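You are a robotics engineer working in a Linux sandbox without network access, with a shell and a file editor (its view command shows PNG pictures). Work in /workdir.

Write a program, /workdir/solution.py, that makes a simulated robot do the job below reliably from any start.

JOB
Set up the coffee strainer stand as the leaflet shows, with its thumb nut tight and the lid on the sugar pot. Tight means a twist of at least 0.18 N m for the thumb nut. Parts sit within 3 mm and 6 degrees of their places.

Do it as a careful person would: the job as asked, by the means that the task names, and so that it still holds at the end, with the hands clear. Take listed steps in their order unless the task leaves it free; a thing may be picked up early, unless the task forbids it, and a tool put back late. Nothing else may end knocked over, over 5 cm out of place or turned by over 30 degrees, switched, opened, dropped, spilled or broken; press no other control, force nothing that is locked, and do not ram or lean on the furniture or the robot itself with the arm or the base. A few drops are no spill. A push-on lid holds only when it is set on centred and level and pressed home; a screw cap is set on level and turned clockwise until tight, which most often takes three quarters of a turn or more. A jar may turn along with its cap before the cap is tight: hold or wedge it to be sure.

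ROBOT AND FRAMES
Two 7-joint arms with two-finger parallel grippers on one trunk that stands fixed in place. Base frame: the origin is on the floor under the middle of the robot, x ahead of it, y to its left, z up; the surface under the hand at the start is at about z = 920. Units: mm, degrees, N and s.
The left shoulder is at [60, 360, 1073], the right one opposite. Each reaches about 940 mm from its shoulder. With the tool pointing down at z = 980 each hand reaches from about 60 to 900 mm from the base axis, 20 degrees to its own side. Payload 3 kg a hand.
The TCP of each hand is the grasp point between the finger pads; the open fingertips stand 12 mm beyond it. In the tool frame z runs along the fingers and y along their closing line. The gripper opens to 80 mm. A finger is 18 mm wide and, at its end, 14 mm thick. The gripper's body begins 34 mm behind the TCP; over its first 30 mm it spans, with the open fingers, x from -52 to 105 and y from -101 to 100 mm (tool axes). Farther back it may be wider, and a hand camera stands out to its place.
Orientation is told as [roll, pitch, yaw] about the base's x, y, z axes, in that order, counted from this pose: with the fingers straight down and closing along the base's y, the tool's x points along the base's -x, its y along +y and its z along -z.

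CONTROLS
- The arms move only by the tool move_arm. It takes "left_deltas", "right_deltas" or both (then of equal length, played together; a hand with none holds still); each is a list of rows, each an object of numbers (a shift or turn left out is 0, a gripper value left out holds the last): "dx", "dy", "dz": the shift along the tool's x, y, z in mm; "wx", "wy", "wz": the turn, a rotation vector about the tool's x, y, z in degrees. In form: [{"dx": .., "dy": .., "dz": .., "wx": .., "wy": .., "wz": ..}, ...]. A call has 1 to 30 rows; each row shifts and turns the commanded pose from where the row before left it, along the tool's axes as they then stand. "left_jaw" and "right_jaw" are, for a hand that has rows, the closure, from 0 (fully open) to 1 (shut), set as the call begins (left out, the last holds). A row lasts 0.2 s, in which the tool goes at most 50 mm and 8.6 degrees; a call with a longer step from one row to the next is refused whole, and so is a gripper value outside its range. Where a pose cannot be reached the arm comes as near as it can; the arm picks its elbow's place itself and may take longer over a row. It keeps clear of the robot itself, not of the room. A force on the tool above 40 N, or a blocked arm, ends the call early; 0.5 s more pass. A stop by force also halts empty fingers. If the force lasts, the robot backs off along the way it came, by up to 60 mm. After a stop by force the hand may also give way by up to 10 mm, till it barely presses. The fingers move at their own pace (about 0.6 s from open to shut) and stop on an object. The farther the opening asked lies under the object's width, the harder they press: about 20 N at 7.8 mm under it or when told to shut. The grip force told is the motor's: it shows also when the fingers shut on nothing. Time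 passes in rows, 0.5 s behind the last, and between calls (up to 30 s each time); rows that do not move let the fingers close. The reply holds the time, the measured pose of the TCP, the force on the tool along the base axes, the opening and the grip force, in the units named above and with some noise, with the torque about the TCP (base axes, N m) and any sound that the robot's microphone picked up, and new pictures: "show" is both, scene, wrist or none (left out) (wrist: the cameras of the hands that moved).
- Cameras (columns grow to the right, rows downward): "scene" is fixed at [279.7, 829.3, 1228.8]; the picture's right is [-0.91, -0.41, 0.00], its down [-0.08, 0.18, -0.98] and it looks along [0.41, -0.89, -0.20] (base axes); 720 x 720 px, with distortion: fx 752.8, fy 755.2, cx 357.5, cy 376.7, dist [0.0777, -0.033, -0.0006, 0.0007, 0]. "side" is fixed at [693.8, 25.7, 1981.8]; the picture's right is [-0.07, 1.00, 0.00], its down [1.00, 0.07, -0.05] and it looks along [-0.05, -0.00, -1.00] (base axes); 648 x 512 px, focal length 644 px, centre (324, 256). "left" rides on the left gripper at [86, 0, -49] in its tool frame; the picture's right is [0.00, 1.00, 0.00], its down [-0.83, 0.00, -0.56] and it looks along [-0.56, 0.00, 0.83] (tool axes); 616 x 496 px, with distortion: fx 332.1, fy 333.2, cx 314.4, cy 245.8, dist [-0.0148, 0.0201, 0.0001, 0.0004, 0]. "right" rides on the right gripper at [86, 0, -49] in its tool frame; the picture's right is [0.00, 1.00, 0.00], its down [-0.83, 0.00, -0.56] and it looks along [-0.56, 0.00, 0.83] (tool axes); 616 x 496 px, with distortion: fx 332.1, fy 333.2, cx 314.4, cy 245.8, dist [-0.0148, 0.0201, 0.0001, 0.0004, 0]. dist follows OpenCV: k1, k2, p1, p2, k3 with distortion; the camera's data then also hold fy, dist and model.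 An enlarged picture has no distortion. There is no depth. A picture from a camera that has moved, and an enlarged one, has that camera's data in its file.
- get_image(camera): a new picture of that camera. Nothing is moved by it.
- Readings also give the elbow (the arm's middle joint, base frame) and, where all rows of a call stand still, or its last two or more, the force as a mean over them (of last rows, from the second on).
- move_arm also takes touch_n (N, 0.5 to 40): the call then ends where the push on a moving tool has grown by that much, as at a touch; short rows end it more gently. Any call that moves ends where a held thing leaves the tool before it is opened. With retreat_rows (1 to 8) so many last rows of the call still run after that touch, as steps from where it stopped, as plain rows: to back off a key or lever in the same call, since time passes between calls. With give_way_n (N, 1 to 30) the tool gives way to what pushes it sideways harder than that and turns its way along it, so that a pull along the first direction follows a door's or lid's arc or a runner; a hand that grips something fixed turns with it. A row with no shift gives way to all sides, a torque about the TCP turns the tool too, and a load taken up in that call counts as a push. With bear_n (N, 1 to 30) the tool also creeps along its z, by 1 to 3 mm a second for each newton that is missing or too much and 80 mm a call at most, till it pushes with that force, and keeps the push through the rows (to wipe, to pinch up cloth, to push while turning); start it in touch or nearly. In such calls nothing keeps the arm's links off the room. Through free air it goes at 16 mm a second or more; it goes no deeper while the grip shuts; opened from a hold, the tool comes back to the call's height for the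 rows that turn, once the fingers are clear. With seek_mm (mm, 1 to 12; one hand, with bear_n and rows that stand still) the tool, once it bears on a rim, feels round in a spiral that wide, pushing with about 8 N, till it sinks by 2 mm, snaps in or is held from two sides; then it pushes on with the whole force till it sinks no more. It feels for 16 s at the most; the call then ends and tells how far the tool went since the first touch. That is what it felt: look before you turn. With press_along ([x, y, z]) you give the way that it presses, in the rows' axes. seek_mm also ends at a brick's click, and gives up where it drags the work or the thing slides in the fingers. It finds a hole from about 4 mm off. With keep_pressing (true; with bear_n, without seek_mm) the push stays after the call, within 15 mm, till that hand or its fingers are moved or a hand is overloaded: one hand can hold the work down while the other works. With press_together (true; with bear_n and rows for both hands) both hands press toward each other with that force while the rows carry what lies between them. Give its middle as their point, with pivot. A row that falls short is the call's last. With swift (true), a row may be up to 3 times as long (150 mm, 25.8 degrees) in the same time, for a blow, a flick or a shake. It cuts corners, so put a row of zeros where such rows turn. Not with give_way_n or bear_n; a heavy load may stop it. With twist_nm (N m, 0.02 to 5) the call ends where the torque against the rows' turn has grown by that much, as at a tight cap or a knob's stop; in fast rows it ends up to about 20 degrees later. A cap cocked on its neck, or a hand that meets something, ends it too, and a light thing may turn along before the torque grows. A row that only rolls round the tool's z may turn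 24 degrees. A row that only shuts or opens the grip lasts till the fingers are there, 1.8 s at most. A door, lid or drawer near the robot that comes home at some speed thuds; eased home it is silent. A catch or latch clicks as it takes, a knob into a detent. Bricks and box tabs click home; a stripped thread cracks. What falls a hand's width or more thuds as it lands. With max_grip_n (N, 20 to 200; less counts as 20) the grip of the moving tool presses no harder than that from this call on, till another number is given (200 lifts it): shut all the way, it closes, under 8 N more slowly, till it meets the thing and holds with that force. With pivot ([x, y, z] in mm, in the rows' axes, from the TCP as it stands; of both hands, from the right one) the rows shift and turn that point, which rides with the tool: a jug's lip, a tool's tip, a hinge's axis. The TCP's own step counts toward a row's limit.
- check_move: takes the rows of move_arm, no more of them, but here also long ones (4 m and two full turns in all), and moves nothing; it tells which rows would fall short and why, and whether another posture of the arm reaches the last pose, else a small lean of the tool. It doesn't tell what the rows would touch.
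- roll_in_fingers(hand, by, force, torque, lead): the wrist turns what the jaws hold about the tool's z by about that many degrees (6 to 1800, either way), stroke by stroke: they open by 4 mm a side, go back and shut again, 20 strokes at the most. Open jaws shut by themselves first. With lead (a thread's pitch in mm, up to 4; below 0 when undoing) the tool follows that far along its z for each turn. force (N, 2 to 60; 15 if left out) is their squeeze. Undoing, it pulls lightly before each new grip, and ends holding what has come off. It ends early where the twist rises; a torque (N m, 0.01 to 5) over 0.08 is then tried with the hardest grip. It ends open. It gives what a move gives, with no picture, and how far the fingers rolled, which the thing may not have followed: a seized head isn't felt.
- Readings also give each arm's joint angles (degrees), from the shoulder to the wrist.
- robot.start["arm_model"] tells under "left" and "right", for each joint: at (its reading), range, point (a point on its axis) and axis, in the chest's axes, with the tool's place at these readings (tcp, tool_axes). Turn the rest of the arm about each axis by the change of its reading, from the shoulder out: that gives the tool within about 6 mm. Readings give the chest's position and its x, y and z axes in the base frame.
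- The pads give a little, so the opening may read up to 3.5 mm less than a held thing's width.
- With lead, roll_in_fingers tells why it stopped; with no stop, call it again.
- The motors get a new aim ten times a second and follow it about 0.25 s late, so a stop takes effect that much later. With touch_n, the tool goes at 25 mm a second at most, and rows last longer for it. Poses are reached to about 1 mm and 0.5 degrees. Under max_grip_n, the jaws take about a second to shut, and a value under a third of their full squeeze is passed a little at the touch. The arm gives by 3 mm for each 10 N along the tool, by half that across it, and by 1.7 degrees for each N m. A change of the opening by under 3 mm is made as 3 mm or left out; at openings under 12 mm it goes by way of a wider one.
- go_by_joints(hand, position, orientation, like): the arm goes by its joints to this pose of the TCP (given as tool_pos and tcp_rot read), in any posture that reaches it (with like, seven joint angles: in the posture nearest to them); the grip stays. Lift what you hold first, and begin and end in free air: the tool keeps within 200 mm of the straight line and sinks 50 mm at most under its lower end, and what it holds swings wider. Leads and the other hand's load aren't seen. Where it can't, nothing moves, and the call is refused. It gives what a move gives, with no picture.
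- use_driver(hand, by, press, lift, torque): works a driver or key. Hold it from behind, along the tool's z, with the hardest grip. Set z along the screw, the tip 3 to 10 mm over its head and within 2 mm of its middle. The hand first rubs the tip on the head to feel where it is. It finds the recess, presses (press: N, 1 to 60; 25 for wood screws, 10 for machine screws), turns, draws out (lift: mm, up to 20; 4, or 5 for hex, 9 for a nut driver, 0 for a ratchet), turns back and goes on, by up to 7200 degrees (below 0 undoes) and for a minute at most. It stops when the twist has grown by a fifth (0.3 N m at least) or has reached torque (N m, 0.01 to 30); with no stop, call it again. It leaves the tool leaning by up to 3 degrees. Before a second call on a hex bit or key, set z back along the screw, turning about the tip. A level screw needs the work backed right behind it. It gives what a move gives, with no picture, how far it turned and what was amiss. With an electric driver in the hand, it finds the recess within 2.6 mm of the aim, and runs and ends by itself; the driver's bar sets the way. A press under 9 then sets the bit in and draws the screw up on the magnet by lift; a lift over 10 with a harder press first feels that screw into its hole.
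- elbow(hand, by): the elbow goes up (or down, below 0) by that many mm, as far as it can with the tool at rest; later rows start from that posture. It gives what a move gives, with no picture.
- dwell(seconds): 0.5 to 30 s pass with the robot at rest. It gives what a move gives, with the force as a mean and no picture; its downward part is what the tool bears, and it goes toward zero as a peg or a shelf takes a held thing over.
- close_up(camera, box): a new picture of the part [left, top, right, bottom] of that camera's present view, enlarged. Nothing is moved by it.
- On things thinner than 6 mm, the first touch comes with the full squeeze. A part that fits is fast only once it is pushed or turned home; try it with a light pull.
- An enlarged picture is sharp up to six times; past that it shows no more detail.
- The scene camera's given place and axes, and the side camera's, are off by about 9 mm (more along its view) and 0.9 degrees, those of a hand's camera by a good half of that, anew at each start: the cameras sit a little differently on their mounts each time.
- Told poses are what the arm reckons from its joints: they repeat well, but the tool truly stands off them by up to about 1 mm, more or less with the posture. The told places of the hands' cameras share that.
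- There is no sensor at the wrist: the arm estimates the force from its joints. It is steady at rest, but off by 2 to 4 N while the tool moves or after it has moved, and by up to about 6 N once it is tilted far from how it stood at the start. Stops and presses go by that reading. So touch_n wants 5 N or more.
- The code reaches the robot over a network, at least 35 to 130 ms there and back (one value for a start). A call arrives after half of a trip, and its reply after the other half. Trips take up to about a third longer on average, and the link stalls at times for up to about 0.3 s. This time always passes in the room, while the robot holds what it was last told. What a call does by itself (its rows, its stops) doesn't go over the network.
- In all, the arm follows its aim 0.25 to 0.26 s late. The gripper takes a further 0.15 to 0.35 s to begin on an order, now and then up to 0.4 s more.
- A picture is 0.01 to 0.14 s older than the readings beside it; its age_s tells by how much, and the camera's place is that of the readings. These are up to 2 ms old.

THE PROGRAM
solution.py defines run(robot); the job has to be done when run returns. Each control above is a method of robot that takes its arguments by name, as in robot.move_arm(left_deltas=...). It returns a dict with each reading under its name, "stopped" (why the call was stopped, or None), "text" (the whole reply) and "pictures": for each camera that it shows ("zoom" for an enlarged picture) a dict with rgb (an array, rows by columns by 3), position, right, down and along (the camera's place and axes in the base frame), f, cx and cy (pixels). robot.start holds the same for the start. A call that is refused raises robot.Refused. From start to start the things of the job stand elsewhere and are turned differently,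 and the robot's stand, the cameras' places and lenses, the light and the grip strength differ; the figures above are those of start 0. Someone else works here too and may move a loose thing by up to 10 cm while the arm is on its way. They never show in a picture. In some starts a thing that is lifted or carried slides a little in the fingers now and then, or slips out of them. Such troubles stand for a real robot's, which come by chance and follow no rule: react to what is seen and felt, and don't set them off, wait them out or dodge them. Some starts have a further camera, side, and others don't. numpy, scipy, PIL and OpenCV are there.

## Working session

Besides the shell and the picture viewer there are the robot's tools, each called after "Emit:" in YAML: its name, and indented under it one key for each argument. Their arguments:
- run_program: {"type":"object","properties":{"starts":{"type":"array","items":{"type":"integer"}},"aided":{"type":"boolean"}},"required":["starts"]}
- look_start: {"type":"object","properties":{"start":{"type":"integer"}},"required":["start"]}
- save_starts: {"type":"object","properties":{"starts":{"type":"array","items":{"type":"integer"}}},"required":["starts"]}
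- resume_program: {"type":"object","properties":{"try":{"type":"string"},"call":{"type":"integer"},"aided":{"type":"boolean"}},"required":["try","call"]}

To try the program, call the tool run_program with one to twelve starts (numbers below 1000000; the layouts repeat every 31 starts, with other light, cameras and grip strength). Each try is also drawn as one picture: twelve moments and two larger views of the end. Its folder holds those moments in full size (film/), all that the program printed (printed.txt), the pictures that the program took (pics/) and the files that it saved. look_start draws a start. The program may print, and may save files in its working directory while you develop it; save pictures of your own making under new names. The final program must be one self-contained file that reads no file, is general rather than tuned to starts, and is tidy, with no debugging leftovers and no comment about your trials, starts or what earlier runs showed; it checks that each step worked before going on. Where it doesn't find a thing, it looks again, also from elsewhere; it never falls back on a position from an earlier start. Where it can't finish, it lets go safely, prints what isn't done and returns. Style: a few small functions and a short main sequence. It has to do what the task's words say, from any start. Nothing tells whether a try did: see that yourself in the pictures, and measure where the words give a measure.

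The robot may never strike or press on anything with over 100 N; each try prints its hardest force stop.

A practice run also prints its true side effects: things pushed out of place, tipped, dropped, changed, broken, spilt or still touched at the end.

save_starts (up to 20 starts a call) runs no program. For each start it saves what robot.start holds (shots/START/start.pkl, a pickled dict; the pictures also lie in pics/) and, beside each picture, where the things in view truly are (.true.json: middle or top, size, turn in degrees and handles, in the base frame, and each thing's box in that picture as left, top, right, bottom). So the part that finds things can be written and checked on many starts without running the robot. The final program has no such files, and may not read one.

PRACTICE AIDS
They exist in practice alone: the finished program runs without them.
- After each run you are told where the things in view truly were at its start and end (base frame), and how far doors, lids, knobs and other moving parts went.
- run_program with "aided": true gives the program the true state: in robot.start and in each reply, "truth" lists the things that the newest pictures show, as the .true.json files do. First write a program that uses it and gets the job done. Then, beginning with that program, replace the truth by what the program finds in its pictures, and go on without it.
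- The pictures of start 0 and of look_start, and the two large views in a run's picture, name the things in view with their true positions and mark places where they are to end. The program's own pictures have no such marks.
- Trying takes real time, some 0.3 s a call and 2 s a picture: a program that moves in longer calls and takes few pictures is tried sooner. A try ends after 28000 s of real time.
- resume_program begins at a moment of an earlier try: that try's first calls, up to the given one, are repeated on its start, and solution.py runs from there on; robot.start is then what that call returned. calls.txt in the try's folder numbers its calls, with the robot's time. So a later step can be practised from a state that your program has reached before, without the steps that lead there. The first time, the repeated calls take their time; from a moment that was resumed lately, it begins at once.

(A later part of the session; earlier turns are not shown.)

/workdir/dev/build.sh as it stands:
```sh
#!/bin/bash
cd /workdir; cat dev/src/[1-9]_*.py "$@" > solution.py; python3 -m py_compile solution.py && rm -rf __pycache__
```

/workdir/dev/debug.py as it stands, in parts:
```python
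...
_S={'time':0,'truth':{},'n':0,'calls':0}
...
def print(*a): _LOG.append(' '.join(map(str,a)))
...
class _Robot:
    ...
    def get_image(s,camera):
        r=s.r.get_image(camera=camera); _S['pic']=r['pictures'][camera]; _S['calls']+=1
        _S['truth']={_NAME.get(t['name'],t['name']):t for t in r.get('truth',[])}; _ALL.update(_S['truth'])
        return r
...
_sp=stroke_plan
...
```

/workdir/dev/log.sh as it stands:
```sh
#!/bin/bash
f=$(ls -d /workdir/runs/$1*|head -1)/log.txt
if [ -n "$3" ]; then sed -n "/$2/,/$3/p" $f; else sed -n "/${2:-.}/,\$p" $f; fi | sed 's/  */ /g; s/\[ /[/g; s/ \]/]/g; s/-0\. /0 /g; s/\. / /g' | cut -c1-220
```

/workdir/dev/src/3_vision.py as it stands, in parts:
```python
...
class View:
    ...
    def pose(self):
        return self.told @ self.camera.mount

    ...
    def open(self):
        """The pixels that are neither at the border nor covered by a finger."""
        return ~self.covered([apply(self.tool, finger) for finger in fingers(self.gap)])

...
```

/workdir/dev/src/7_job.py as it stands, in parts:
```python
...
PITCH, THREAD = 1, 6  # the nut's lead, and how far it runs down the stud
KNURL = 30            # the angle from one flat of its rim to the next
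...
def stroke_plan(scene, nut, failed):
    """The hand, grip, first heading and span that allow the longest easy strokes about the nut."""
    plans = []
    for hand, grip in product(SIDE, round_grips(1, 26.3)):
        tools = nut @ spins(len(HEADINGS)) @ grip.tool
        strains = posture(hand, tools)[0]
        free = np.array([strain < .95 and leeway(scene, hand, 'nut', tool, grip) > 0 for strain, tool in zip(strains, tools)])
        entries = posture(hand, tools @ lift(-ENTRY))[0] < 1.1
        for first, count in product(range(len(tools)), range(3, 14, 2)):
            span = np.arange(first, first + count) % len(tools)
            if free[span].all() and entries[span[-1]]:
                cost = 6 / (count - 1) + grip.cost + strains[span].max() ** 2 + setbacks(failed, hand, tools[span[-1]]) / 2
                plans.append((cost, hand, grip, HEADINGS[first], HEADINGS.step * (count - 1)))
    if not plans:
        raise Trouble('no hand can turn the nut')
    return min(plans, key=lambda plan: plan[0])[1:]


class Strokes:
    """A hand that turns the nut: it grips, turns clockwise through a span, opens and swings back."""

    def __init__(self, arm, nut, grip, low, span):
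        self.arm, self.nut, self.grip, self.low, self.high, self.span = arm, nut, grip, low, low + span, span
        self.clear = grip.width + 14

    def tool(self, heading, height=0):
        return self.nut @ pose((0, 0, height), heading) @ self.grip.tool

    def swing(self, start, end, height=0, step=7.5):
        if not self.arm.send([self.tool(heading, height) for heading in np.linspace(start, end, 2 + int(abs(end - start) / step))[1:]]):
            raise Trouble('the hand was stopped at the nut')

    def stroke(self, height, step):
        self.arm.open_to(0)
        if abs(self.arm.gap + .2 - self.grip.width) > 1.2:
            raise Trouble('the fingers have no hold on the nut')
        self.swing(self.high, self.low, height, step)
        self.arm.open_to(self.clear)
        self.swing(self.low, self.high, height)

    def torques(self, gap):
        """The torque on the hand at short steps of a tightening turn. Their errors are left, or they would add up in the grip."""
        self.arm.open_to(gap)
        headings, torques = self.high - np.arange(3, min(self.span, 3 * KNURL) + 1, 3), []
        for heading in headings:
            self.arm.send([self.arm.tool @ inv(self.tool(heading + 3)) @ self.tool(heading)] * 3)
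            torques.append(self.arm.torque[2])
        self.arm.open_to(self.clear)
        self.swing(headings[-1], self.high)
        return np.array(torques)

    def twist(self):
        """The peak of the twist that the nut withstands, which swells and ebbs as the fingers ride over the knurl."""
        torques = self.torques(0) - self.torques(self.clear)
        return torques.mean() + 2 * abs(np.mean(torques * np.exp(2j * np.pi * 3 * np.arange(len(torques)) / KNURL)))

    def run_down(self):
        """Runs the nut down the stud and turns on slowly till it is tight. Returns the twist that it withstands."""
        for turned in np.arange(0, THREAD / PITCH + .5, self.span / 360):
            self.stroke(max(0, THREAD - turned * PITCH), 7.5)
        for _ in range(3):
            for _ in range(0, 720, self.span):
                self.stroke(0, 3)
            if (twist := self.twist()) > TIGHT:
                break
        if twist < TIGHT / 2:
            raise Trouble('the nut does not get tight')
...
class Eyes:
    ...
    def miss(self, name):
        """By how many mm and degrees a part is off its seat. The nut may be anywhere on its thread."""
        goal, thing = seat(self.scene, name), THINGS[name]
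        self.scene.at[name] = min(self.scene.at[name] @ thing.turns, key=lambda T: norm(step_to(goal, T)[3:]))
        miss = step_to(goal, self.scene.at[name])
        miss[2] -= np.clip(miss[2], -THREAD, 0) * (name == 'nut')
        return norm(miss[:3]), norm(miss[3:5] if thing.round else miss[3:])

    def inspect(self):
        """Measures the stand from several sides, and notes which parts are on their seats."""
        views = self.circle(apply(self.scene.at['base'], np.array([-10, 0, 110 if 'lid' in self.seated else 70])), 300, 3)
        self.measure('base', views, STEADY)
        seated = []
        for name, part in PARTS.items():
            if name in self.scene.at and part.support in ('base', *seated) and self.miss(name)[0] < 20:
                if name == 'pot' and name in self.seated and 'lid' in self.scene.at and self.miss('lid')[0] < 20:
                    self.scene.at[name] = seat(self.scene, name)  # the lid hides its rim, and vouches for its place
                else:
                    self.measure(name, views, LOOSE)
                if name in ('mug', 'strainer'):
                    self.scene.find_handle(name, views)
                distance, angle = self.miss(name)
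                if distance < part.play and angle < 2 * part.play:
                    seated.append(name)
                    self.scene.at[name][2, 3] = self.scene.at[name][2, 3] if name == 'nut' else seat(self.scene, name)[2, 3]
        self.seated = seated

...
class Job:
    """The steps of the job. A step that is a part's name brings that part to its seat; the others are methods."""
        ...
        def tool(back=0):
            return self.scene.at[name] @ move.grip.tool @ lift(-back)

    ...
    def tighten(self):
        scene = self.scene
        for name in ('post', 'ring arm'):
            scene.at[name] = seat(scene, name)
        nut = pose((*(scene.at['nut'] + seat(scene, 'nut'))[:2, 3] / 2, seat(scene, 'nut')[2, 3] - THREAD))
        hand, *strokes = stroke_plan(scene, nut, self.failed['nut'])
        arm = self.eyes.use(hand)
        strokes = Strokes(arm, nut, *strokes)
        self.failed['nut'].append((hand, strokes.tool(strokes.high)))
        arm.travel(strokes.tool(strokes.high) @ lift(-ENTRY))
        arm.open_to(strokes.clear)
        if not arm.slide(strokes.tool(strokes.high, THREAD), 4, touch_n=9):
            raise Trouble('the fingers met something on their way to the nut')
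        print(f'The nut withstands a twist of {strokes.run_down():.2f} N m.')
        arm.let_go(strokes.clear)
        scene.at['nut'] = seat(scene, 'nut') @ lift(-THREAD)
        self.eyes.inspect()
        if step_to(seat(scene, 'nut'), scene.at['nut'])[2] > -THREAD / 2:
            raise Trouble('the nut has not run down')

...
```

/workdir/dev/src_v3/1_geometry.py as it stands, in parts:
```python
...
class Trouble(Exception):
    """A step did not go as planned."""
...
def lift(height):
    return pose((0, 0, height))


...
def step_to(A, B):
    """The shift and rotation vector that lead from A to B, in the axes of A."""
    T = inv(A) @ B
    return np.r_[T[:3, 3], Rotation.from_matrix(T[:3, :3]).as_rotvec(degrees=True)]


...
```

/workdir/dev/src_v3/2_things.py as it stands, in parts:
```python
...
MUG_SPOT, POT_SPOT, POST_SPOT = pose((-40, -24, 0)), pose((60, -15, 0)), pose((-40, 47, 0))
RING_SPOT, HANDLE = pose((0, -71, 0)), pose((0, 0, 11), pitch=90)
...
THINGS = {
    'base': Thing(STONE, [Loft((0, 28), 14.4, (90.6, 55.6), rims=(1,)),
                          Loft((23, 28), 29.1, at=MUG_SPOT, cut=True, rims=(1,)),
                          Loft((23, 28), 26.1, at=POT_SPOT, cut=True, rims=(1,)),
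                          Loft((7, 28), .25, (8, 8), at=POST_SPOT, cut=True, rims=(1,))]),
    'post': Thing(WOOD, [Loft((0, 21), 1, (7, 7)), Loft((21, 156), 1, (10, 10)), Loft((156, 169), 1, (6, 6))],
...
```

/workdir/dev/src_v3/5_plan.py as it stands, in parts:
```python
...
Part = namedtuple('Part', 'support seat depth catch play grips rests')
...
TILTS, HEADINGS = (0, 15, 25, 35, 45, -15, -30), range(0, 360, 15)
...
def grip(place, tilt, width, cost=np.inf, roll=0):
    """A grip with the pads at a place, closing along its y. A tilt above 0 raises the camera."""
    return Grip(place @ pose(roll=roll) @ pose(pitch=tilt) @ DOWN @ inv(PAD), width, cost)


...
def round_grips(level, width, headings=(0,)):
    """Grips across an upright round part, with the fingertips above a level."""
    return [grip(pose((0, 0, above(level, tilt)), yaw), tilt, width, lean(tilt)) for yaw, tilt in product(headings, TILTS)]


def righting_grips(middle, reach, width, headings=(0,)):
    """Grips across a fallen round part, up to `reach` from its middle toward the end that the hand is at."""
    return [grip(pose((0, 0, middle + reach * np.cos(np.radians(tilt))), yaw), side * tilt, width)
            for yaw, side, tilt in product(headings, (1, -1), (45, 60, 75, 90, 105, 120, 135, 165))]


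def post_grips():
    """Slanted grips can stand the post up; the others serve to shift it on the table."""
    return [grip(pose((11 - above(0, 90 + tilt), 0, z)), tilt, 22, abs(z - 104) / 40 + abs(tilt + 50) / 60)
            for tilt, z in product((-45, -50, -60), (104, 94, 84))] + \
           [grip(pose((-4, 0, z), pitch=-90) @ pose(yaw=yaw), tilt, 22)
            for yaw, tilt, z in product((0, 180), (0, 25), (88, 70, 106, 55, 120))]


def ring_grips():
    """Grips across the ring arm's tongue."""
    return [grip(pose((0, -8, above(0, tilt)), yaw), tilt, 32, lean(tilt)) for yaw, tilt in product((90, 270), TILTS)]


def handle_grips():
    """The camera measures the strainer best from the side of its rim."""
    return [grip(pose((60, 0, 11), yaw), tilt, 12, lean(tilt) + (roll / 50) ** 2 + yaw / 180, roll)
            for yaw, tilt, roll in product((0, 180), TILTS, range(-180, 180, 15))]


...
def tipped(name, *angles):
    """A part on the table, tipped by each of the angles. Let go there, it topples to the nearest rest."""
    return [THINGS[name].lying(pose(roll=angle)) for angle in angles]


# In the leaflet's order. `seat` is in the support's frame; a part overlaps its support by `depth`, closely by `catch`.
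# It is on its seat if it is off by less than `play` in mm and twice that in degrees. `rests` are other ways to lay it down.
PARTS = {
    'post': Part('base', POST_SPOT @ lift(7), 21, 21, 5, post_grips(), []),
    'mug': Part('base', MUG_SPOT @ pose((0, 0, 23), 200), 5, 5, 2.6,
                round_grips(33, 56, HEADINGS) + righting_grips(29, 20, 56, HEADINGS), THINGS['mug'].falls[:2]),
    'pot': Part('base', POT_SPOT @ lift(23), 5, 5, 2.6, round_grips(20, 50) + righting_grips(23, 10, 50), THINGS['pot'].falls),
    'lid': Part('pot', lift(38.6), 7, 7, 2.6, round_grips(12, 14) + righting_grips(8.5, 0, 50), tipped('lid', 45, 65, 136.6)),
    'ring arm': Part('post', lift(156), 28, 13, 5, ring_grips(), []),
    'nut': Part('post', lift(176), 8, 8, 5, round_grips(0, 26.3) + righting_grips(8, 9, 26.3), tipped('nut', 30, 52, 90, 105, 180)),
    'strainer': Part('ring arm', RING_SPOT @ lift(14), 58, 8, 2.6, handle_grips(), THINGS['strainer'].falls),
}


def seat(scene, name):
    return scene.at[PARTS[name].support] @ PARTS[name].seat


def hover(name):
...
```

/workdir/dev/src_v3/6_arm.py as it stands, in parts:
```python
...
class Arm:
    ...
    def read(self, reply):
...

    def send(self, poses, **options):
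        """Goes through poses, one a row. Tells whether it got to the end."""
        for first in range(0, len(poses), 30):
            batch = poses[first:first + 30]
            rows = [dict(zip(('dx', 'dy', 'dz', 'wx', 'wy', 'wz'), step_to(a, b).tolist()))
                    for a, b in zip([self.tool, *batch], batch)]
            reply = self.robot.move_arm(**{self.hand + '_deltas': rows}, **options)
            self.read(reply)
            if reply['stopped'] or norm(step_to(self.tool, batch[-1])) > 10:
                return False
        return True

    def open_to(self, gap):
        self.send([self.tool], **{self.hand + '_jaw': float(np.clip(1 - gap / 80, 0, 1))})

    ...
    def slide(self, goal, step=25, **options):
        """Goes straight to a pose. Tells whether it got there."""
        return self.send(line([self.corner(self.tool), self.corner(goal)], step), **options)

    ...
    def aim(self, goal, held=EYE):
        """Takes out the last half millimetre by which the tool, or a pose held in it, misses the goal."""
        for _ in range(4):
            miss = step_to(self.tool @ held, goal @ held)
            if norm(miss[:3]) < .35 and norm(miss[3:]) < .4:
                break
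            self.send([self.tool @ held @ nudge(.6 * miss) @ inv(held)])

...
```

View /workdir/runs/041_start91/film.png

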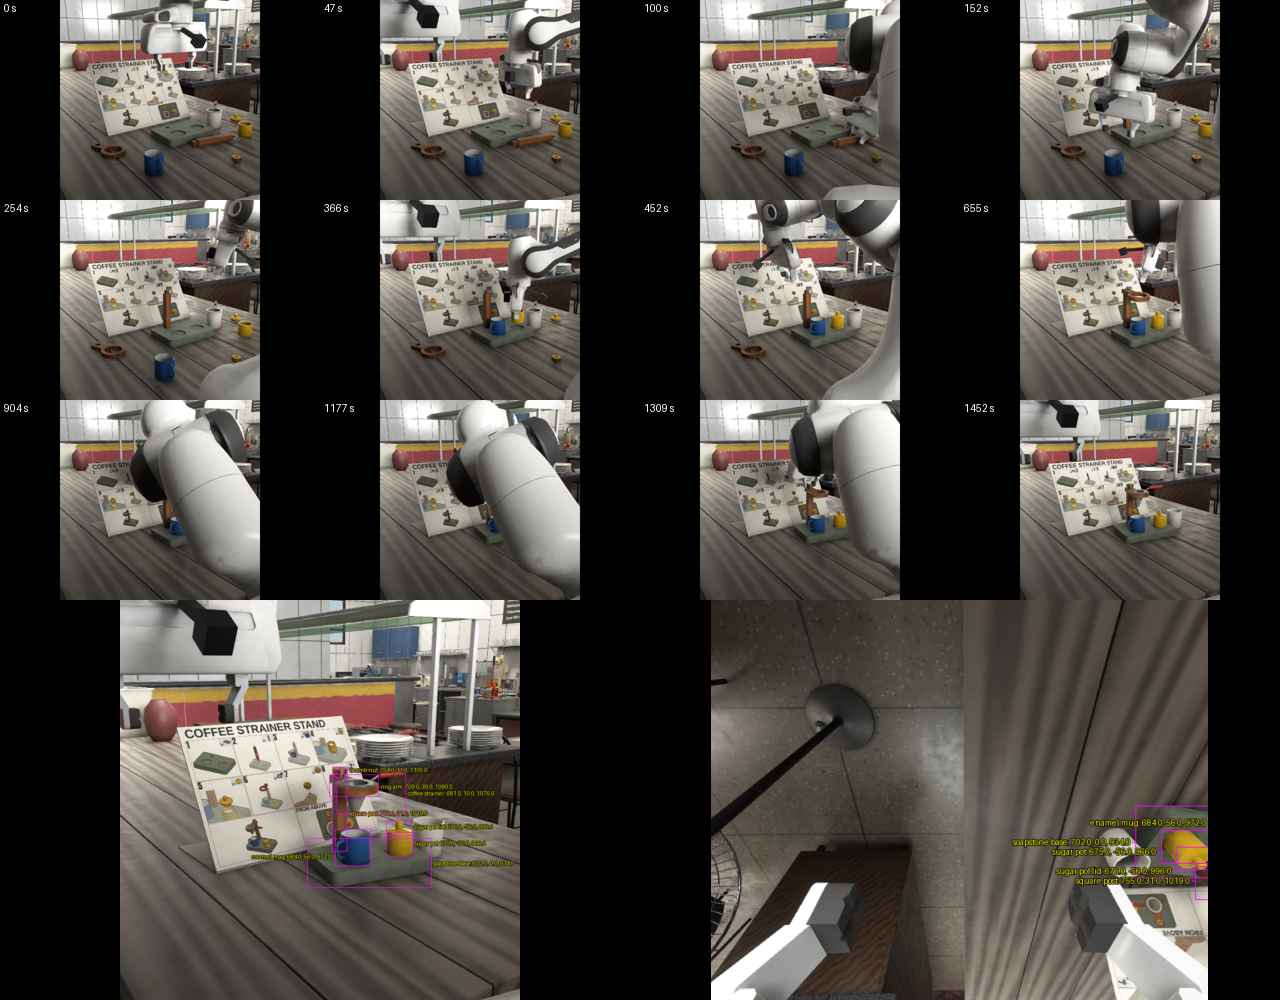

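```bash
cd /workdir; cat > dev/x_tight.py <<'E'
_RESUME=('041_start91',354,lambda job:None)
_mv=_Robot.move_arm
def _mv2(s,**kw):
    r=_mv(s,**kw); h='left' if 'left_deltas' in kw else 'right'
    t={_NAME.get(x['name']):x for x in r.get('truth',[])}
    print('  c',_S['calls'],len(kw[h+'_deltas']),kw.get(h+'_jaw'),r[h+'_tool_pos'],r[h+'_tcp_rot'],r[h+'_wrist_force'],r[h+'_wrist_torque'],r[h+'_finger_gap'],r[h+'_finger_force'],*[(t[n]['centre'],t[n]['yaw']) for n in ('base','nut') if n in t])
    if _S['calls']>=429: raise SystemExit
    return r
_Robot.move_arm=_mv2
_run2=run
def run(robot):
    try: _run2(robot)
    except SystemExit: pass
E
dev/build.sh dev/debug.py dev/x_tight.py
```

```text
(no output)
```

Emit:
resume_program:
  try: "041_start91"
  call: 354
  aided: true

```text
start 91: the program ran to its end; ended at 937 s after 75 calls; force stops 0; side effects: mq nut is still touched; picture: runs/042_start91/film.png
truly, at the start (base frame, mm): soapstone base middle [687.0, 19.0, 934.0], turned -89.0 degrees; square post middle [570.0, -34.0, 931.0], turned 80.0 degrees; enamel mug middle [500.0, 259.0, 949.0], turned 173.0 degrees; sugar pot middle [562.0, -186.0, 943.0], turned 64.0 degrees; sugar pot lid middle [704.0, -298.0, 934.0], turned 0.0 degrees; ring arm middle [713.0, 314.0, 927.0], turned -66.0 degrees; coffee strainer middle [720.0, -181.0, 970.0], turned -48.0 degrees; thumb nut middle [427.0, 14.0, 928.0], turned 144.0 degrees; drip beaker middle [697.0, -155.0, 955.0], turned -88.0 degrees
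truly, at the end (base frame, mm): soapstone base middle [687.0, 19.0, 934.0], turned -89.0 degrees; square post middle [733.0, 60.0, 1019.0], turned -92.0 degrees; enamel mug middle [658.0, 70.0, 972.0], turned 110.0 degrees; sugar pot middle [671.0, -41.0, 966.0], turned 140.0 degrees; sugar pot lid middle [672.0, -42.0, 996.0], turned 91.0 degrees; ring arm middle [687.0, 63.0, 1090.0], turned -93.0 degrees; coffee strainer middle [720.0, -181.0, 970.0], turned -48.0 degrees; thumb nut middle [733.0, 61.0, 1105.0], turned -87.0 degrees; coffee stand leaflet middle [939.0, 57.0, 1053.0], turned -87.0 degrees; drip beaker middle [697.0, -155.0, 955.0], turned -88.0 degrees

 cpu 3 s, 0 pictures
```

```bash
cd /workdir; dev/log.sh 042_start91 | awk 'NR<12 || NR>48' | cut -c1-190; sed -n '354,412p' runs/041_start91/calls.txt | awk '{printf "%s:%s ",$1,$2}'
```

```text
[0 s, call 354] do tighten
 strokes left [0 0 0.] (165, 180)
 c 355 5 None [734.0, 59.8, 1151.1] [0.2, 0.2, -15.0] [-0.2, -0.1, -1.4] [0.02, 0.11, 0.03] 79.7 0.1 ([687.0, 19.0, 934.0], -89.0) ([733.0, 60.0, 1111.0], -46.0)
 c 356 1 0.4962500000000001 [734.6, 59.4, 1152.0] [0.2, 0.2, -15.0] [-0.5, 0.1, -1.2] [0.05, 0.04, -0.02] 40.6 0.1 ([687.0, 19.0, 934.0], -89.0) ([733.0, 60.0, 1111.0], -46.0)
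 c 357 9 None [733.3, 61.0, 1117.7] [0.2, 0.2, -15.0] [-1.0, 0.0, 0.0] [0.02, -0.06, 0.04] 40.6 0.0 ([687.0, 19.0, 934.0], -89.0) ([733.0, 60.0, 1111.0], -46.0)
 c 358 1 1.0 [733.4, 60.9, 1117.8] [0.2, 0.2, -15.0] [-1.1, -0.1, 0.0] [0.04, -0.07, 0.04] 26.5 34.1 ([687.0, 19.0, 934.0], -89.0) ([733.0, 60.0, 1111.0], -46.0)
 c 359 25 None [733.8, 60.5, 1117.2] [0.2, 0.2, 164.8] [-0.9, -0.9, 0.3] [0.12, -0.13, 0.11] 26.3 34.0 ([687.0, 19.0, 934.0], -89.0) ([733.0, 60.0, 1110.0], 134.0)
 c 360 1 0.4962500000000001 [733.8, 60.5, 1117.3] [0.2, 0.2, 164.9] [-0.7, -0.7, 0.3] [0.11, -0.1, 0.11] 40.3 0.0 ([687.0, 19.0, 934.0], -89.0) ([733.0, 60.0, 1110.0], 134.0)
 c 361 25 None [734.3, 60.6, 1117.4] [-0.2, 0.1, -14.8] [0.5, 0.4, -1.1] [0.02, 0.2, -0.07] 40.3 0.1 ([687.0, 19.0, 934.0], -89.0) ([733.0, 60.0, 1110.0], 134.0)
 c 362 1 1.0 [734.1, 60.3, 1118.7] [-0.2, 0.1, -15.3] [0.2, 1.1, -0.7] [-0.04, 0.14, -0.05] 26.2 34.2 ([687.0, 19.0, 934.0], -89.0) ([733.0, 60.0, 1110.0], 134.0)
 c 363 25 None [735.0, 60.7, 1118.1] [0.2, 0.0, 164.9] [-0.6, -0.7, 0.5] [-0.4, 0.17, -0.05] 26.2 34.2 ([687.0, 19.0, 934.0], -89.0) ([735.0, 60.0, 1110.0], -46.0)
 c 401 25 None [734.4, 60.2, 1113.8] [0.3, 0.3, -14.6] [-0.9, -0.5, -0.4] [0.15, -0.16, -0.06] 40.3 0.1 ([687.0, 19.0, 934.0], -89.0) ([729.0, 60.0, 1106.0], 136.0)
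 c 402 1 1.0 [734.4, 60.4, 1113.7] [0.3, 0.3, -14.7] [-0.9, -0.7, 0.0] [0.13, -0.15, -0.09] 26.2 34.1 ([687.0, 19.0, 934.0], -89.0) ([730.0, 61.0, 1106.0], 136.0)
 c 403 25 None [733.7, 60.8, 1113.1] [0.2, 0.5, 164.6] [-1.2, 0.3, 2.5] [-0.05, 0.28, 0.07] 26.2 34.2 ([687.0, 19.0, 934.0], -89.0) ([738.0, 59.0, 1105.0], -45.0)
 c 404 1 0.4962500000000001 [734.4, 61.6, 1111.8] [0.0, 0.0, 165.1] [-0.6, 1.0, -0.1] [-0.12, 0.14, 0.09] 40.2 0.0 ([687.0, 19.0, 934.0], -89.0) ([729.0, 60.0, 1105.0], -44.0)
 c 405 25 None [733.9, 59.9, 1113.2] [-0.1, -0.2, -15.0] [0.9, 0.1, -1.2] [-0.02, 0.2, 0.11] 40.2 0.0 ([687.0, 19.0, 934.0], -89.0) ([729.0, 60.0, 1105.0], -44.0)
 c 406 1 1.0 [734.5, 60.4, 1112.3] [-0.1, -0.2, -15.1] [0.4, -0.8, -0.8] [0.03, 0.11, 0.14] 26.3 34.2 ([687.0, 19.0, 934.0], -89.0) ([729.0, 61.0, 1105.0], -44.0)
 c 407 25 None [734.2, 60.3, 1112.3] [0.0, -0.1, 165.4] [-0.8, -1.7, 0.2] [0.05, 0.1, 0.23] 26.5 33.9 ([687.0, 19.0, 934.0], -89.0) ([734.0, 60.0, 1105.0], -78.0)
 c 408 1 0.4962500000000001 [734.1, 60.4, 1112.3] [0.0, -0.1, 164.9] [-0.5, -0.6, 0.1] [0.12, 0.11, -0.02] 40.3 0.0 ([687.0, 19.0, 934.0], -89.0) ([733.0, 60.0, 1105.0], -78.0)
 c 409 25 None [733.7, 60.7, 1112.1] [-0.1, 0.0, -14.9] [-0.5, 0.9, 0.4] [-0.06, -0.05, 0.2] 40.3 0.0 ([687.0, 19.0, 934.0], -89.0) ([733.0, 60.0, 1105.0], -78.0)
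 c 410 1 1.0 [733.7, 60.8, 1112.1] [-0.1, 0.0, -14.9] [-0.6, 1.0, 0.5] [-0.06, -0.05, 0.19] 26.5 34.4 ([687.0, 19.0, 934.0], -89.0) ([733.0, 60.0, 1105.0], -78.0)
 c 411 30 None [734.3, 60.9, 1112.2] [0.0, 0.3, -103.1] [-1.1, 0.2, -0.7] [-0.05, 0.14, 0.26] 26.3 34.3 ([687.0, 19.0, 934.0], -89.0) ([734.0, 60.0, 1105.0], -80.0)
 c 412 30 None [734.9, 60.1, 1111.9] [0.1, 0.3, 168.1] [1.1, -0.4, -0.3] [0.08, 0.11, 0.43] 26.0 34.0 ([687.0, 19.0, 934.0], -89.0) ([733.0, 60.0, 1105.0], -81.0)
 c 413 1 None [733.8, 60.4, 1111.7] [0.0, -0.3, 164.9] [1.8, -1.9, 0.4] [0.04, 0.11, 0.41] 26.2 33.5 ([687.0, 19.0, 934.0], -89.0) ([733.0, 60.0, 1105.0], -81.0)
 c 414 1 0.4962500000000001 [734.4, 61.3, 1111.2] [0.0, -0.3, 164.4] [0.6, -0.7, -0.1] [0.11, 0.13, 0.05] 40.2 0.1 ([687.0, 19.0, 934.0], -89.0) ([733.0, 60.0, 1105.0], -80.0)
 c 415 25 None [733.8, 59.5, 1111.7] [-0.1, -0.3, -15.0] [-0.3, 0.3, -1.0] [0.07, 0.0, 0.06] 40.2 0.1 ([687.0, 19.0, 934.0], -89.0) ([733.0, 60.0, 1105.0], -80.0)
 c 416 1 1.0 [733.9, 59.7, 1111.8] [-0.1, -0.3, -15.1] [-0.2, 0.3, -1.2] [0.07, 0.0, 0.07] 26.2 33.5 ([687.0, 19.0, 934.0], -89.0) ([733.0, 59.0, 1105.0], -80.0)
 c 417 30 None [733.7, 61.2, 1111.6] [-0.1, 0.3, -102.6] [0.2, 0.8, -1.3] [0.08, -0.06, 0.33] 26.0 34.3 ([687.0, 19.0, 934.0], -89.0) ([733.0, 60.0, 1105.0], -82.0)
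 c 418 30 None [734.9, 60.3, 1112.1] [0.1, -0.2, 167.8] [0.3, 0.1, -0.6] [-0.07, 0.15, 0.48] 25.9 34.4 ([687.0, 19.0, 934.0], -89.0) ([733.0, 60.0, 1105.0], -84.0)
 c 419 1 None [734.0, 60.5, 1112.0] [0.2, 0.2, 165.1] [1.5, 0.0, -0.6] [0.0, 0.08, 0.38] 26.0 33.8 ([687.0, 19.0, 934.0], -89.0) ([733.0, 60.0, 1105.0], -84.0)
 c 420 1 0.4962500000000001 [734.0, 60.6, 1112.0] [0.2, 0.3, 164.1] [0.4, 0.8, -0.5] [-0.04, 0.14, 0.04] 40.0 0.0 ([687.0, 19.0, 934.0], -89.0) ([733.0, 60.0, 1105.0], -83.0)
 c 421 25 None [734.4, 60.9, 1111.6] [0.0, 0.1, -14.7] [-0.4, 1.2, 0.4] [-0.02, -0.02, 0.08] 40.0 0.1 ([687.0, 19.0, 934.0], -89.0) ([733.0, 60.0, 1105.0], -83.0)
 c 422 1 1.0 [734.2, 60.8, 1111.7] [0.1, 0.1, -14.8] [-0.5, 1.4, 0.4] [-0.02, -0.03, 0.08] 26.0 34.2 ([687.0, 19.0, 934.0], -89.0) ([733.0, 61.0, 1105.0], -83.0)
 c 423 30 None [734.1, 61.3, 1111.9] [-0.2, 0.2, -102.7] [-1.5, -0.5, 0.0] [0.02, -0.06, 0.47] 25.8 34.3 ([687.0, 19.0, 934.0], -89.0) ([734.0, 60.0, 1105.0], -85.0)
 c 424 30 None [734.9, 60.2, 1112.0] [0.1, 0.1, 167.7] [0.1, -0.1, -0.5] [0.05, 0.07, 0.37] 25.8 33.8 ([687.0, 19.0, 934.0], -89.0) ([733.0, 60.0, 1105.0], -86.0)
 c 425 1 None [734.0, 60.3, 1112.0] [0.1, 0.2, 165.1] [0.6, -1.2, 0.2] [0.09, 0.02, 0.37] 25.9 34.0 ([687.0, 19.0, 934.0], -89.0) ([733.0, 60.0, 1105.0], -86.0)
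 c 426 1 0.4962500000000001 [734.0, 60.3, 1112.0] [0.1, 0.2, 164.6] [0.0, -0.2, 0.0] [0.1, 0.0, -0.01] 39.9 0.1 ([687.0, 19.0, 934.0], -89.0) ([733.0, 60.0, 1105.0], -85.0)
 c 427 25 None [734.6, 60.6, 1111.7] [0.0, 0.3, -14.9] [0.0, 0.7, -0.3] [-0.05, -0.05, 0.12] 39.9 0.1 ([687.0, 19.0, 934.0], -89.0) ([733.0, 60.0, 1105.0], -85.0)
 c 428 1 1.0 [734.7, 60.8, 1112.8] [0.3, 0.3, -14.9] [-0.4, 1.3, 0.2] [0.12, -0.11, 0.07] 25.8 34.3 ([687.0, 19.0, 934.0], -89.0) ([733.0, 61.0, 1105.0], -86.0)
 c 429 30 None [733.2, 60.4, 1113.1] [0.1, -0.7, -103.1] [-0.3, -1.7, 2.6] [0.1, 0.22, 0.36] 25.8 33.5 ([687.0, 19.0, 934.0], -89.0) ([733.0, 61.0, 1105.0], -87.0)
354:680.2 355:686.1 356:687.5 357:689.8 358:691.0 359:697.3 360:699.0 361:704.6 362:705.8 363:711.5 364:712.5 365:718.0 366:719.2 367:724.7 368:725.9 369:731.4 370:732.4 371:738.0 372:739.1 373:744.7 374:745.8 375:751.4 376:752.3 377:757.9 378:759.1 379:764.6 380:765.8 381:771.3 382:772.3 383:778.0 384:779.5 385:785.1 386:786.2 387:791.8 388:793.0 389:798.5 390:799.7 391:805.2 392:806.4 393:812.0 394:813.3 395:818.9 396:820.1 397:825.6 398:826.8 399:833.1 400:834.8 401:840.4 402:841.5 403:847.1 404:848.2 405:853.8 406:855.0 407:860.8 408:861.8 409:867.3 410:868.5 411:875.0 412:881.6 
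```

```bash
cd /workdir; cat > solution.py <<'E'
def run(robot):
    r=robot.start
    print({k:v for k,v in r.items() if k.startswith('left') and 'joint' not in k})
    print([(t['name'],t['centre'],t['yaw']) for t in robot.get_image(camera='left')['truth'] if t['name'] in ('soapstone base','thumb nut')])
E
```

```text
(no output)
```

Emit:
resume_program:
  try: "041_start91"
  call: 425
  aided: true

```text
start 91: the program ran to its end; ended at 926 s after 1 calls; force stops 0; side effects: mq nut is still touched; picture: runs/043_start91/film.png
truly, at the start (base frame, mm): soapstone base middle [687.0, 19.0, 934.0], turned -89.0 degrees; square post middle [570.0, -34.0, 931.0], turned 80.0 degrees; enamel mug middle [500.0, 259.0, 949.0], turned 173.0 degrees; sugar pot middle [562.0, -186.0, 943.0], turned 64.0 degrees; sugar pot lid middle [704.0, -298.0, 934.0], turned 0.0 degrees; ring arm middle [713.0, 314.0, 927.0], turned -66.0 degrees; coffee strainer middle [720.0, -181.0, 970.0], turned -48.0 degrees; thumb nut middle [427.0, 14.0, 928.0], turned 144.0 degrees; drip beaker middle [697.0, -155.0, 955.0], turned -88.0 degrees
truly, at the end (base frame, mm): soapstone base middle [687.0, 19.0, 934.0], turned -89.0 degrees; square post middle [733.0, 60.0, 1019.0], turned -92.0 degrees; enamel mug middle [658.0, 70.0, 972.0], turned 110.0 degrees; sugar pot middle [671.0, -41.0, 966.0], turned 140.0 degrees; sugar pot lid middle [672.0, -42.0, 996.0], turned 91.0 degrees; ring arm middle [686.0, 63.0, 1090.0], turned -93.0 degrees; coffee strainer middle [720.0, -181.0, 970.0], turned -48.0 degrees; thumb nut middle [733.0, 60.0, 1105.0], turned -86.0 degrees; coffee stand leaflet middle [939.0, 57.0, 1053.0], turned -87.0 degrees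; drip beaker middle [697.0, -155.0, 955.0], turned -88.0 degrees
{'left_tool_pos': [734.0, 60.5, 1113.0], 'left_tcp_rot': [0.0, 0.0, 165.0], 'left_wrist_force': [1.5, -1.2, 6.9], 'left_wrist_torque': [0.04, 0.04, 0.53], 'left_finger_gap': 25.8, 'left_finger_force': 33.6, 'left_elbow': [324.8, 301.0, 1255.1]}
[('soapstone base', [687.0, 19.0, 934.0], -89.0), ('thumb nut', [733.0, 60.0, 1105.0], -86.0)]
```

Emit:
resume_program:
  try: "041_start91"
  call: 427
  aided: true

```text
start 91: the program ran to its end; ended at 933 s after 1 calls; force stops 0; side effects: mq arm is still touched; picture: runs/044_start91/film.png
truly, at the start (base frame, mm): soapstone base middle [687.0, 19.0, 934.0], turned -89.0 degrees; square post middle [570.0, -34.0, 931.0], turned 80.0 degrees; enamel mug middle [500.0, 259.0, 949.0], turned 173.0 degrees; sugar pot middle [562.0, -186.0, 943.0], turned 64.0 degrees; sugar pot lid middle [704.0, -298.0, 934.0], turned 0.0 degrees; ring arm middle [713.0, 314.0, 927.0], turned -66.0 degrees; coffee strainer middle [720.0, -181.0, 970.0], turned -48.0 degrees; thumb nut middle [427.0, 14.0, 928.0], turned 144.0 degrees; drip beaker middle [697.0, -155.0, 955.0], turned -88.0 degrees
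truly, at the end (base frame, mm): soapstone base middle [702.0, 0.0, 934.0], turned -100.0 degrees; square post middle [754.0, 24.0, 1020.0], turned -100.0 degrees; enamel mug middle [684.0, 55.0, 972.0], turned 99.0 degrees; sugar pot middle [676.0, -56.0, 966.0], turned 128.0 degrees; sugar pot lid middle [677.0, -56.0, 996.0], turned 80.0 degrees; ring arm middle [706.0, 24.0, 1090.0], turned -98.0 degrees; coffee strainer middle [720.0, -181.0, 970.0], turned -48.0 degrees; thumb nut middle [752.0, 16.0, 1106.0], turned -92.0 degrees; coffee stand leaflet middle [939.0, 57.0, 1053.0], turned -87.0 degrees; drip beaker middle [697.0, -155.0, 955.0], turned -88.0 degrees
{'left_tool_pos': [737.4, 69.2, 1108.3], 'left_tcp_rot': [0.4, 0.4, -15.4], 'left_wrist_force': [2.5, 12.3, 0.2], 'left_wrist_torque': [-0.02, -0.03, 0.06], 'left_finger_gap': 38.2, 'left_finger_force': 0.1, 'left_elbow': [307.8, 275.0, 1267.1]}
[('soapstone base', [702.0, 0.0, 934.0], -100.0), ('thumb nut', [752.0, 16.0, 1106.0], -92.0)]
```

Emit:
resume_program:
  try: "041_start91"
  call: 426
  aided: true

```text
start 91: the program ran to its end; ended at 928 s after 1 calls; force stops 0; side effects: none; picture: runs/045_start91/film.png
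truly, at the start (base frame, mm): soapstone base middle [687.0, 19.0, 934.0], turned -89.0 degrees; square post middle [570.0, -34.0, 931.0], turned 80.0 degrees; enamel mug middle [500.0, 259.0, 949.0], turned 173.0 degrees; sugar pot middle [562.0, -186.0, 943.0], turned 64.0 degrees; sugar pot lid middle [704.0, -298.0, 934.0], turned 0.0 degrees; ring arm middle [713.0, 314.0, 927.0], turned -66.0 degrees; coffee strainer middle [720.0, -181.0, 970.0], turned -48.0 degrees; thumb nut middle [427.0, 14.0, 928.0], turned 144.0 degrees; drip beaker middle [697.0, -155.0, 955.0], turned -88.0 degrees
truly, at the end (base frame, mm): soapstone base middle [687.0, 19.0, 934.0], turned -89.0 degrees; square post middle [733.0, 60.0, 1019.0], turned -91.0 degrees; enamel mug middle [658.0, 70.0, 972.0], turned 110.0 degrees; sugar pot middle [671.0, -41.0, 966.0], turned 140.0 degrees; sugar pot lid middle [672.0, -42.0, 996.0], turned 91.0 degrees; ring arm middle [687.0, 61.0, 1090.0], turned -92.0 degrees; coffee strainer middle [720.0, -181.0, 970.0], turned -48.0 degrees; thumb nut middle [733.0, 60.0, 1105.0], turned -85.0 degrees; coffee stand leaflet middle [939.0, 57.0, 1053.0], turned -87.0 degrees; drip beaker middle [697.0, -155.0, 955.0], turned -88.0 degrees
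{'left_tool_pos': [733.9, 60.2, 1113.0], 'left_tcp_rot': [-0.1, 0.0, 165.3], 'left_wrist_force': [0.1, 0.1, -0.6], 'left_mean force': [0.32, 0.02, -0.34], 'left_wrist_torque': [0.0, 0.07, 0.18], 'left_finger_gap': 40.7, 'left_finger_force': 0.1, 'left_elbow': [324.2, 300.9, 1255.1]}
[('soapstone base', [687.0, 19.0, 934.0], -89.0), ('thumb nut', [733.0, 60.0, 1105.0], -85.0)]
```

```bash
cd /workdir; cat > dev/x_tight.py <<'E'
import glob
def run(robot):
    job=Job(robot); st=pickle.load(open('/workdir/runs/041_start91/state.pkl','rb'))[354]
    scene=job.scene; scene.at.update(st['at'])
    for name in ('post', 'ring arm'): scene.at[name] = seat(scene, name)
    nut = pose((*(scene.at['nut'] + seat(scene, 'nut'))[:2, 3] / 2, seat(scene, 'nut')[2, 3] - THREAD))
    hand,*p=_sp(scene,nut,[]); arm=job.eyes.arms[hand]; s=Strokes(arm,nut,*p)
    _b.print(s.tool(s.low)[:3,3],arm.joints)
    hs=np.linspace(s.low,s.high,2+int(s.span/7.5))[1:]
    for k in range(0,len(hs),N):
        arm.send([s.tool(h) for h in hs[k:k+N]])
        t=[(t['centre'],t['yaw']) for t in robot.get_image(camera='left')['truth'] if t['name'] in ('thumb nut',)]
        _b.print(k,arm.tool[:3,3],arm.joints,arm.gap,t)
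N=6
E
dev/build.sh dev/debug.py dev/x_tight.py
```

```text
(no output)
```

Emit:
resume_program:
  try: "041_start91"
  call: 426
  aided: true

```text
start 91: the program ran to its end; ended at 938 s after 10 calls; force stops 0; side effects: none; picture: runs/046_start91/film.png
truly, at the start (base frame, mm): soapstone base middle [687.0, 19.0, 934.0], turned -89.0 degrees; square post middle [570.0, -34.0, 931.0], turned 80.0 degrees; enamel mug middle [500.0, 259.0, 949.0], turned 173.0 degrees; sugar pot middle [562.0, -186.0, 943.0], turned 64.0 degrees; sugar pot lid middle [704.0, -298.0, 934.0], turned 0.0 degrees; ring arm middle [713.0, 314.0, 927.0], turned -66.0 degrees; coffee strainer middle [720.0, -181.0, 970.0], turned -48.0 degrees; thumb nut middle [427.0, 14.0, 928.0], turned 144.0 degrees; drip beaker middle [697.0, -155.0, 955.0], turned -88.0 degrees
truly, at the end (base frame, mm): soapstone base middle [687.0, 19.0, 934.0], turned -89.0 degrees; square post middle [731.0, 60.0, 1019.0], turned -89.0 degrees; enamel mug middle [658.0, 70.0, 972.0], turned 110.0 degrees; sugar pot middle [671.0, -41.0, 966.0], turned 140.0 degrees; sugar pot lid middle [672.0, -42.0, 996.0], turned 91.0 degrees; ring arm middle [683.0, 60.0, 1089.0], turned -91.0 degrees; coffee strainer middle [720.0, -181.0, 970.0], turned -48.0 degrees; thumb nut middle [729.0, 60.0, 1105.0], turned -84.0 degrees; coffee stand leaflet middle [939.0, 57.0, 1053.0], turned -87.0 degrees; drip beaker middle [697.0, -155.0, 955.0], turned -88.0 degrees
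[ 734.3   60.6 1111.9] [0.5, 44.8, 43.8, 55.6, -29.3, 89.0, -159.4]
0 [ 734.8   62.  1108.2] [2.9, 42.8, 37.5, 57.0, -24.6, 87.0, -119.3] 40.3 [([729.0, 60.0, 1105.0], -84.0)]
6 [ 734.    60.8 1111.2] [6.6, 41.3, 30.6, 56.5, -19.7, 86.7, -76.3] 40.0 [([729.0, 60.0, 1105.0], -84.0)]
12 [ 735.    60.9 1111.9] [10.1, 40.2, 24.1, 56.4, -15.2, 86.0, -35.5] 40.0 [([729.0, 60.0, 1105.0], -84.0)]
18 [ 734.2   60.5 1112.8] [13.7, 39.0, 17.5, 57.0, -10.8, 85.3, 6.3] 40.0 [([729.0, 60.0, 1105.0], -84.0)]
24 [ 733.8   60.5 1111.6] [14.5, 39.0, 16.4, 56.8, -10.4, 85.5, 13.1] 40.0 [([729.0, 60.0, 1105.0], -84.0)]
```

```bash
cd /workdir; python3 - <<'E'
def sub(p,old,new):
    p='dev/src/'+p; s=open(p).read(); assert s.count(old)==1,(p,old,s.count(old)); open(p,'w').write(s.replace(old,new))
sub('6_arm.py','''    def send(self, poses, **options):
        """Goes through poses, one a row. Tells whether it got to the end."""
        for first in range(0, len(poses), 30):
            batch = poses[first:first + 30]
            rows = [dict(zip(('dx', 'dy', 'dz', 'wx', 'wy', 'wz'), step_to(a, b).tolist()))
                    for a, b in zip([self.tool, *batch], batch)]
''','''    def send(self, poses, start=None, **options):
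        """Goes through poses, one a row, reckoned from `start` or else from the measured pose. Tells whether it got to the end."""
        steps = [step_to(a, b).tolist() for a, b in zip([self.tool if start is None else start, *poses], poses)]
        for first in range(0, len(poses), 30):
            rows = [dict(zip(('dx', 'dy', 'dz', 'wx', 'wy', 'wz'), step)) for step in steps[first:first + 30]]
''')
sub('6_arm.py',"norm(step_to(self.tool, batch[-1])) > 10","norm(step_to(self.tool, poses[first + len(rows) - 1])) > 10")
sub('7_job.py',"round_grips(1, 26.3)","round_grips(2.5, 26.3)")
s=open('dev/src/7_job.py').read()
old=s[s.index('class Strokes:'):s.index('    def twist(self)')]
new='''class Strokes:
    """A hand that turns the nut: it grips, turns clockwise through a span, opens and swings back.

    Each move is reckoned from the last aim. Corrections by the measured pose would add up while the fingers grip.
    """

    def __init__(self, arm, nut, grip, low, span):
        self.arm, self.nut, self.grip, self.low, self.high, self.span = arm, nut, grip, low, low + span, span
        self.clear, self.aim = grip.width + 14, self.tool(self.high, THREAD)

    def tool(self, heading, height=0):
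        return self.nut @ pose((0, 0, height), heading) @ self.grip.tool

    def turn(self, headings, height=0, **options):
        poses = [self.tool(heading, height) for heading in headings]
        if not self.arm.send(poses, self.aim, **options):
            raise Trouble('the hand was stopped at the nut')
        self.aim = poses[-1]

    def swing_back(self, heading, height=0):
        self.arm.open_to(self.clear)
        self.turn(np.arange(heading, self.high + 1, 7.5), height, touch_n=9)

    def stroke(self, height, step):
        self.arm.open_to(0)
        if abs(self.arm.gap + .2 - self.grip.width) > 1.2:
            raise Trouble('the fingers have no hold on the nut')
        self.turn(np.arange(self.high, self.low - 1, -step)[1:], height)
        self.swing_back(self.low, height)

    def torques(self, gap):
        """The torque on the hand at short steps of a tightening turn."""
        self.arm.open_to(gap)
        headings, torques = self.high - np.arange(3, min(self.span, 3 * KNURL) + 1, 3), []
        for heading in headings:
            self.turn([heading] * 3)
            torques.append(self.arm.torque[2])
        self.swing_back(headings[-1])
        return np.array(torques)

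'''
open('dev/src/7_job.py','w').write(s.replace(old,new))
sub('7_job.py',"if not arm.slide(strokes.tool(strokes.high, THREAD), 4, touch_n=9):","if not arm.slide(strokes.aim, 4, touch_n=9):")
s=open('dev/src/5_plan.py').read()
old=s[s.index("# In the leaflet's order."):s.index('def seat(')]
new='''# In the leaflet's order. `seat` is in the support's frame; a part overlaps its support by `depth`, closely by `catch`.
# It is on its seat if it is off by less than `play`, in mm and degrees. `rests` are other ways to lay it down.
PARTS = {
    'post': Part('base', POST_SPOT @ lift(7), 21, 21, (5, 10), post_grips(), []),
    'mug': Part('base', MUG_SPOT @ pose((0, 0, 23), 200), 5, 5, (2.6, 4.2),
                round_grips(33, 56, HEADINGS) + righting_grips(29, 20, 56, HEADINGS), THINGS['mug'].falls[:2]),
    'pot': Part('base', POT_SPOT @ lift(23), 5, 5, (2.6, 5),
                round_grips(20, 50) + righting_grips(23, 10, 50), THINGS['pot'].falls),
    'lid': Part('pot', lift(38.6), 7, 7, (2.6, 5),
                round_grips(12, 14) + righting_grips(8.5, 0, 50), tipped('lid', 45, 65, 136.6)),
    'ring arm': Part('post', lift(156), 28, 13, (5, 10), ring_grips(), []),
    'nut': Part('post', lift(176), 8, 8, (5, 10),
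                round_grips(0, 26.3) + righting_grips(8, 9, 26.3), tipped('nut', 30, 52, 90, 105, 180)),
    'strainer': Part('ring arm', RING_SPOT @ lift(14), 58, 8, (2.6, 3.6), handle_grips(), THINGS['strainer'].falls),
}


'''
open('dev/src/5_plan.py','w').write(s.replace(old,new))
sub('7_job.py','''                distance, angle = self.miss(name)
                if distance < part.play and angle < 2 * part.play:
''','''                if np.less(self.miss(name), part.play).all():
''')
E
cat > dev/x_tight.py <<'E'
_RESUME=('041_start91',354,lambda job:None)
_mv=_Robot.move_arm
def _mv2(s,**kw):
    r=_mv(s,**kw); h='left' if 'left_deltas' in kw else 'right'
    t={_NAME.get(x['name']):x for x in r.get('truth',[])}
    print('  c',_S['calls'],r['time_s'],len(kw[h+'_deltas']),r[h+'_tool_pos'],r[h+'_tcp_rot'],r[h+'_wrist_force'],r[h+'_wrist_torque'][2],r[h+'_finger_gap'],*[(t[n]['centre'],t[n]['yaw']) for n in ('nut',) if n in t])
    return r
_Robot.move_arm=_mv2
E
dev/build.sh dev/debug.py dev/x_tight.py
```

```text
(no output)
```

Emit:
resume_program:
  try: "041_start91"
  call: 354
  aided: true

```text
start 91: the program ran to its end; ended at 1158 s after 221 calls; force stops 0; side effects: none; picture: runs/047_start91/film.png
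truly, at the start (base frame, mm): soapstone base middle [687.0, 19.0, 934.0], turned -89.0 degrees; square post middle [570.0, -34.0, 931.0], turned 80.0 degrees; enamel mug middle [500.0, 259.0, 949.0], turned 173.0 degrees; sugar pot middle [562.0, -186.0, 943.0], turned 64.0 degrees; sugar pot lid middle [704.0, -298.0, 934.0], turned 0.0 degrees; ring arm middle [713.0, 314.0, 927.0], turned -66.0 degrees; coffee strainer middle [720.0, -181.0, 970.0], turned -48.0 degrees; thumb nut middle [427.0, 14.0, 928.0], turned 144.0 degrees; drip beaker middle [697.0, -155.0, 955.0], turned -88.0 degrees
truly, at the end (base frame, mm): soapstone base middle [687.0, 19.0, 934.0], turned -89.0 degrees; square post middle [733.0, 60.0, 1019.0], turned -88.0 degrees; enamel mug middle [658.0, 70.0, 972.0], turned 110.0 degrees; sugar pot middle [671.0, -41.0, 966.0], turned 140.0 degrees; sugar pot lid middle [672.0, -42.0, 996.0], turned 91.0 degrees; ring arm middle [686.0, 59.0, 1090.0], turned -89.0 degrees; coffee strainer middle [662.0, 25.0, 1076.0], turned -89.0 degrees; thumb nut middle [732.0, 60.0, 1105.0], turned -87.0 degrees

twist 0.27
post [0,0,0] t0 | mug [-1,0,0] t0 y-1 | pot [0,-2,0] t0 | lid [1,-1,0] t0 | ring [0,0,0] t0 y0 | nut [0,-1,0] t0 | stra [-1,-1,0] t0 y0 cpu 9 s, 21 pictures
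```

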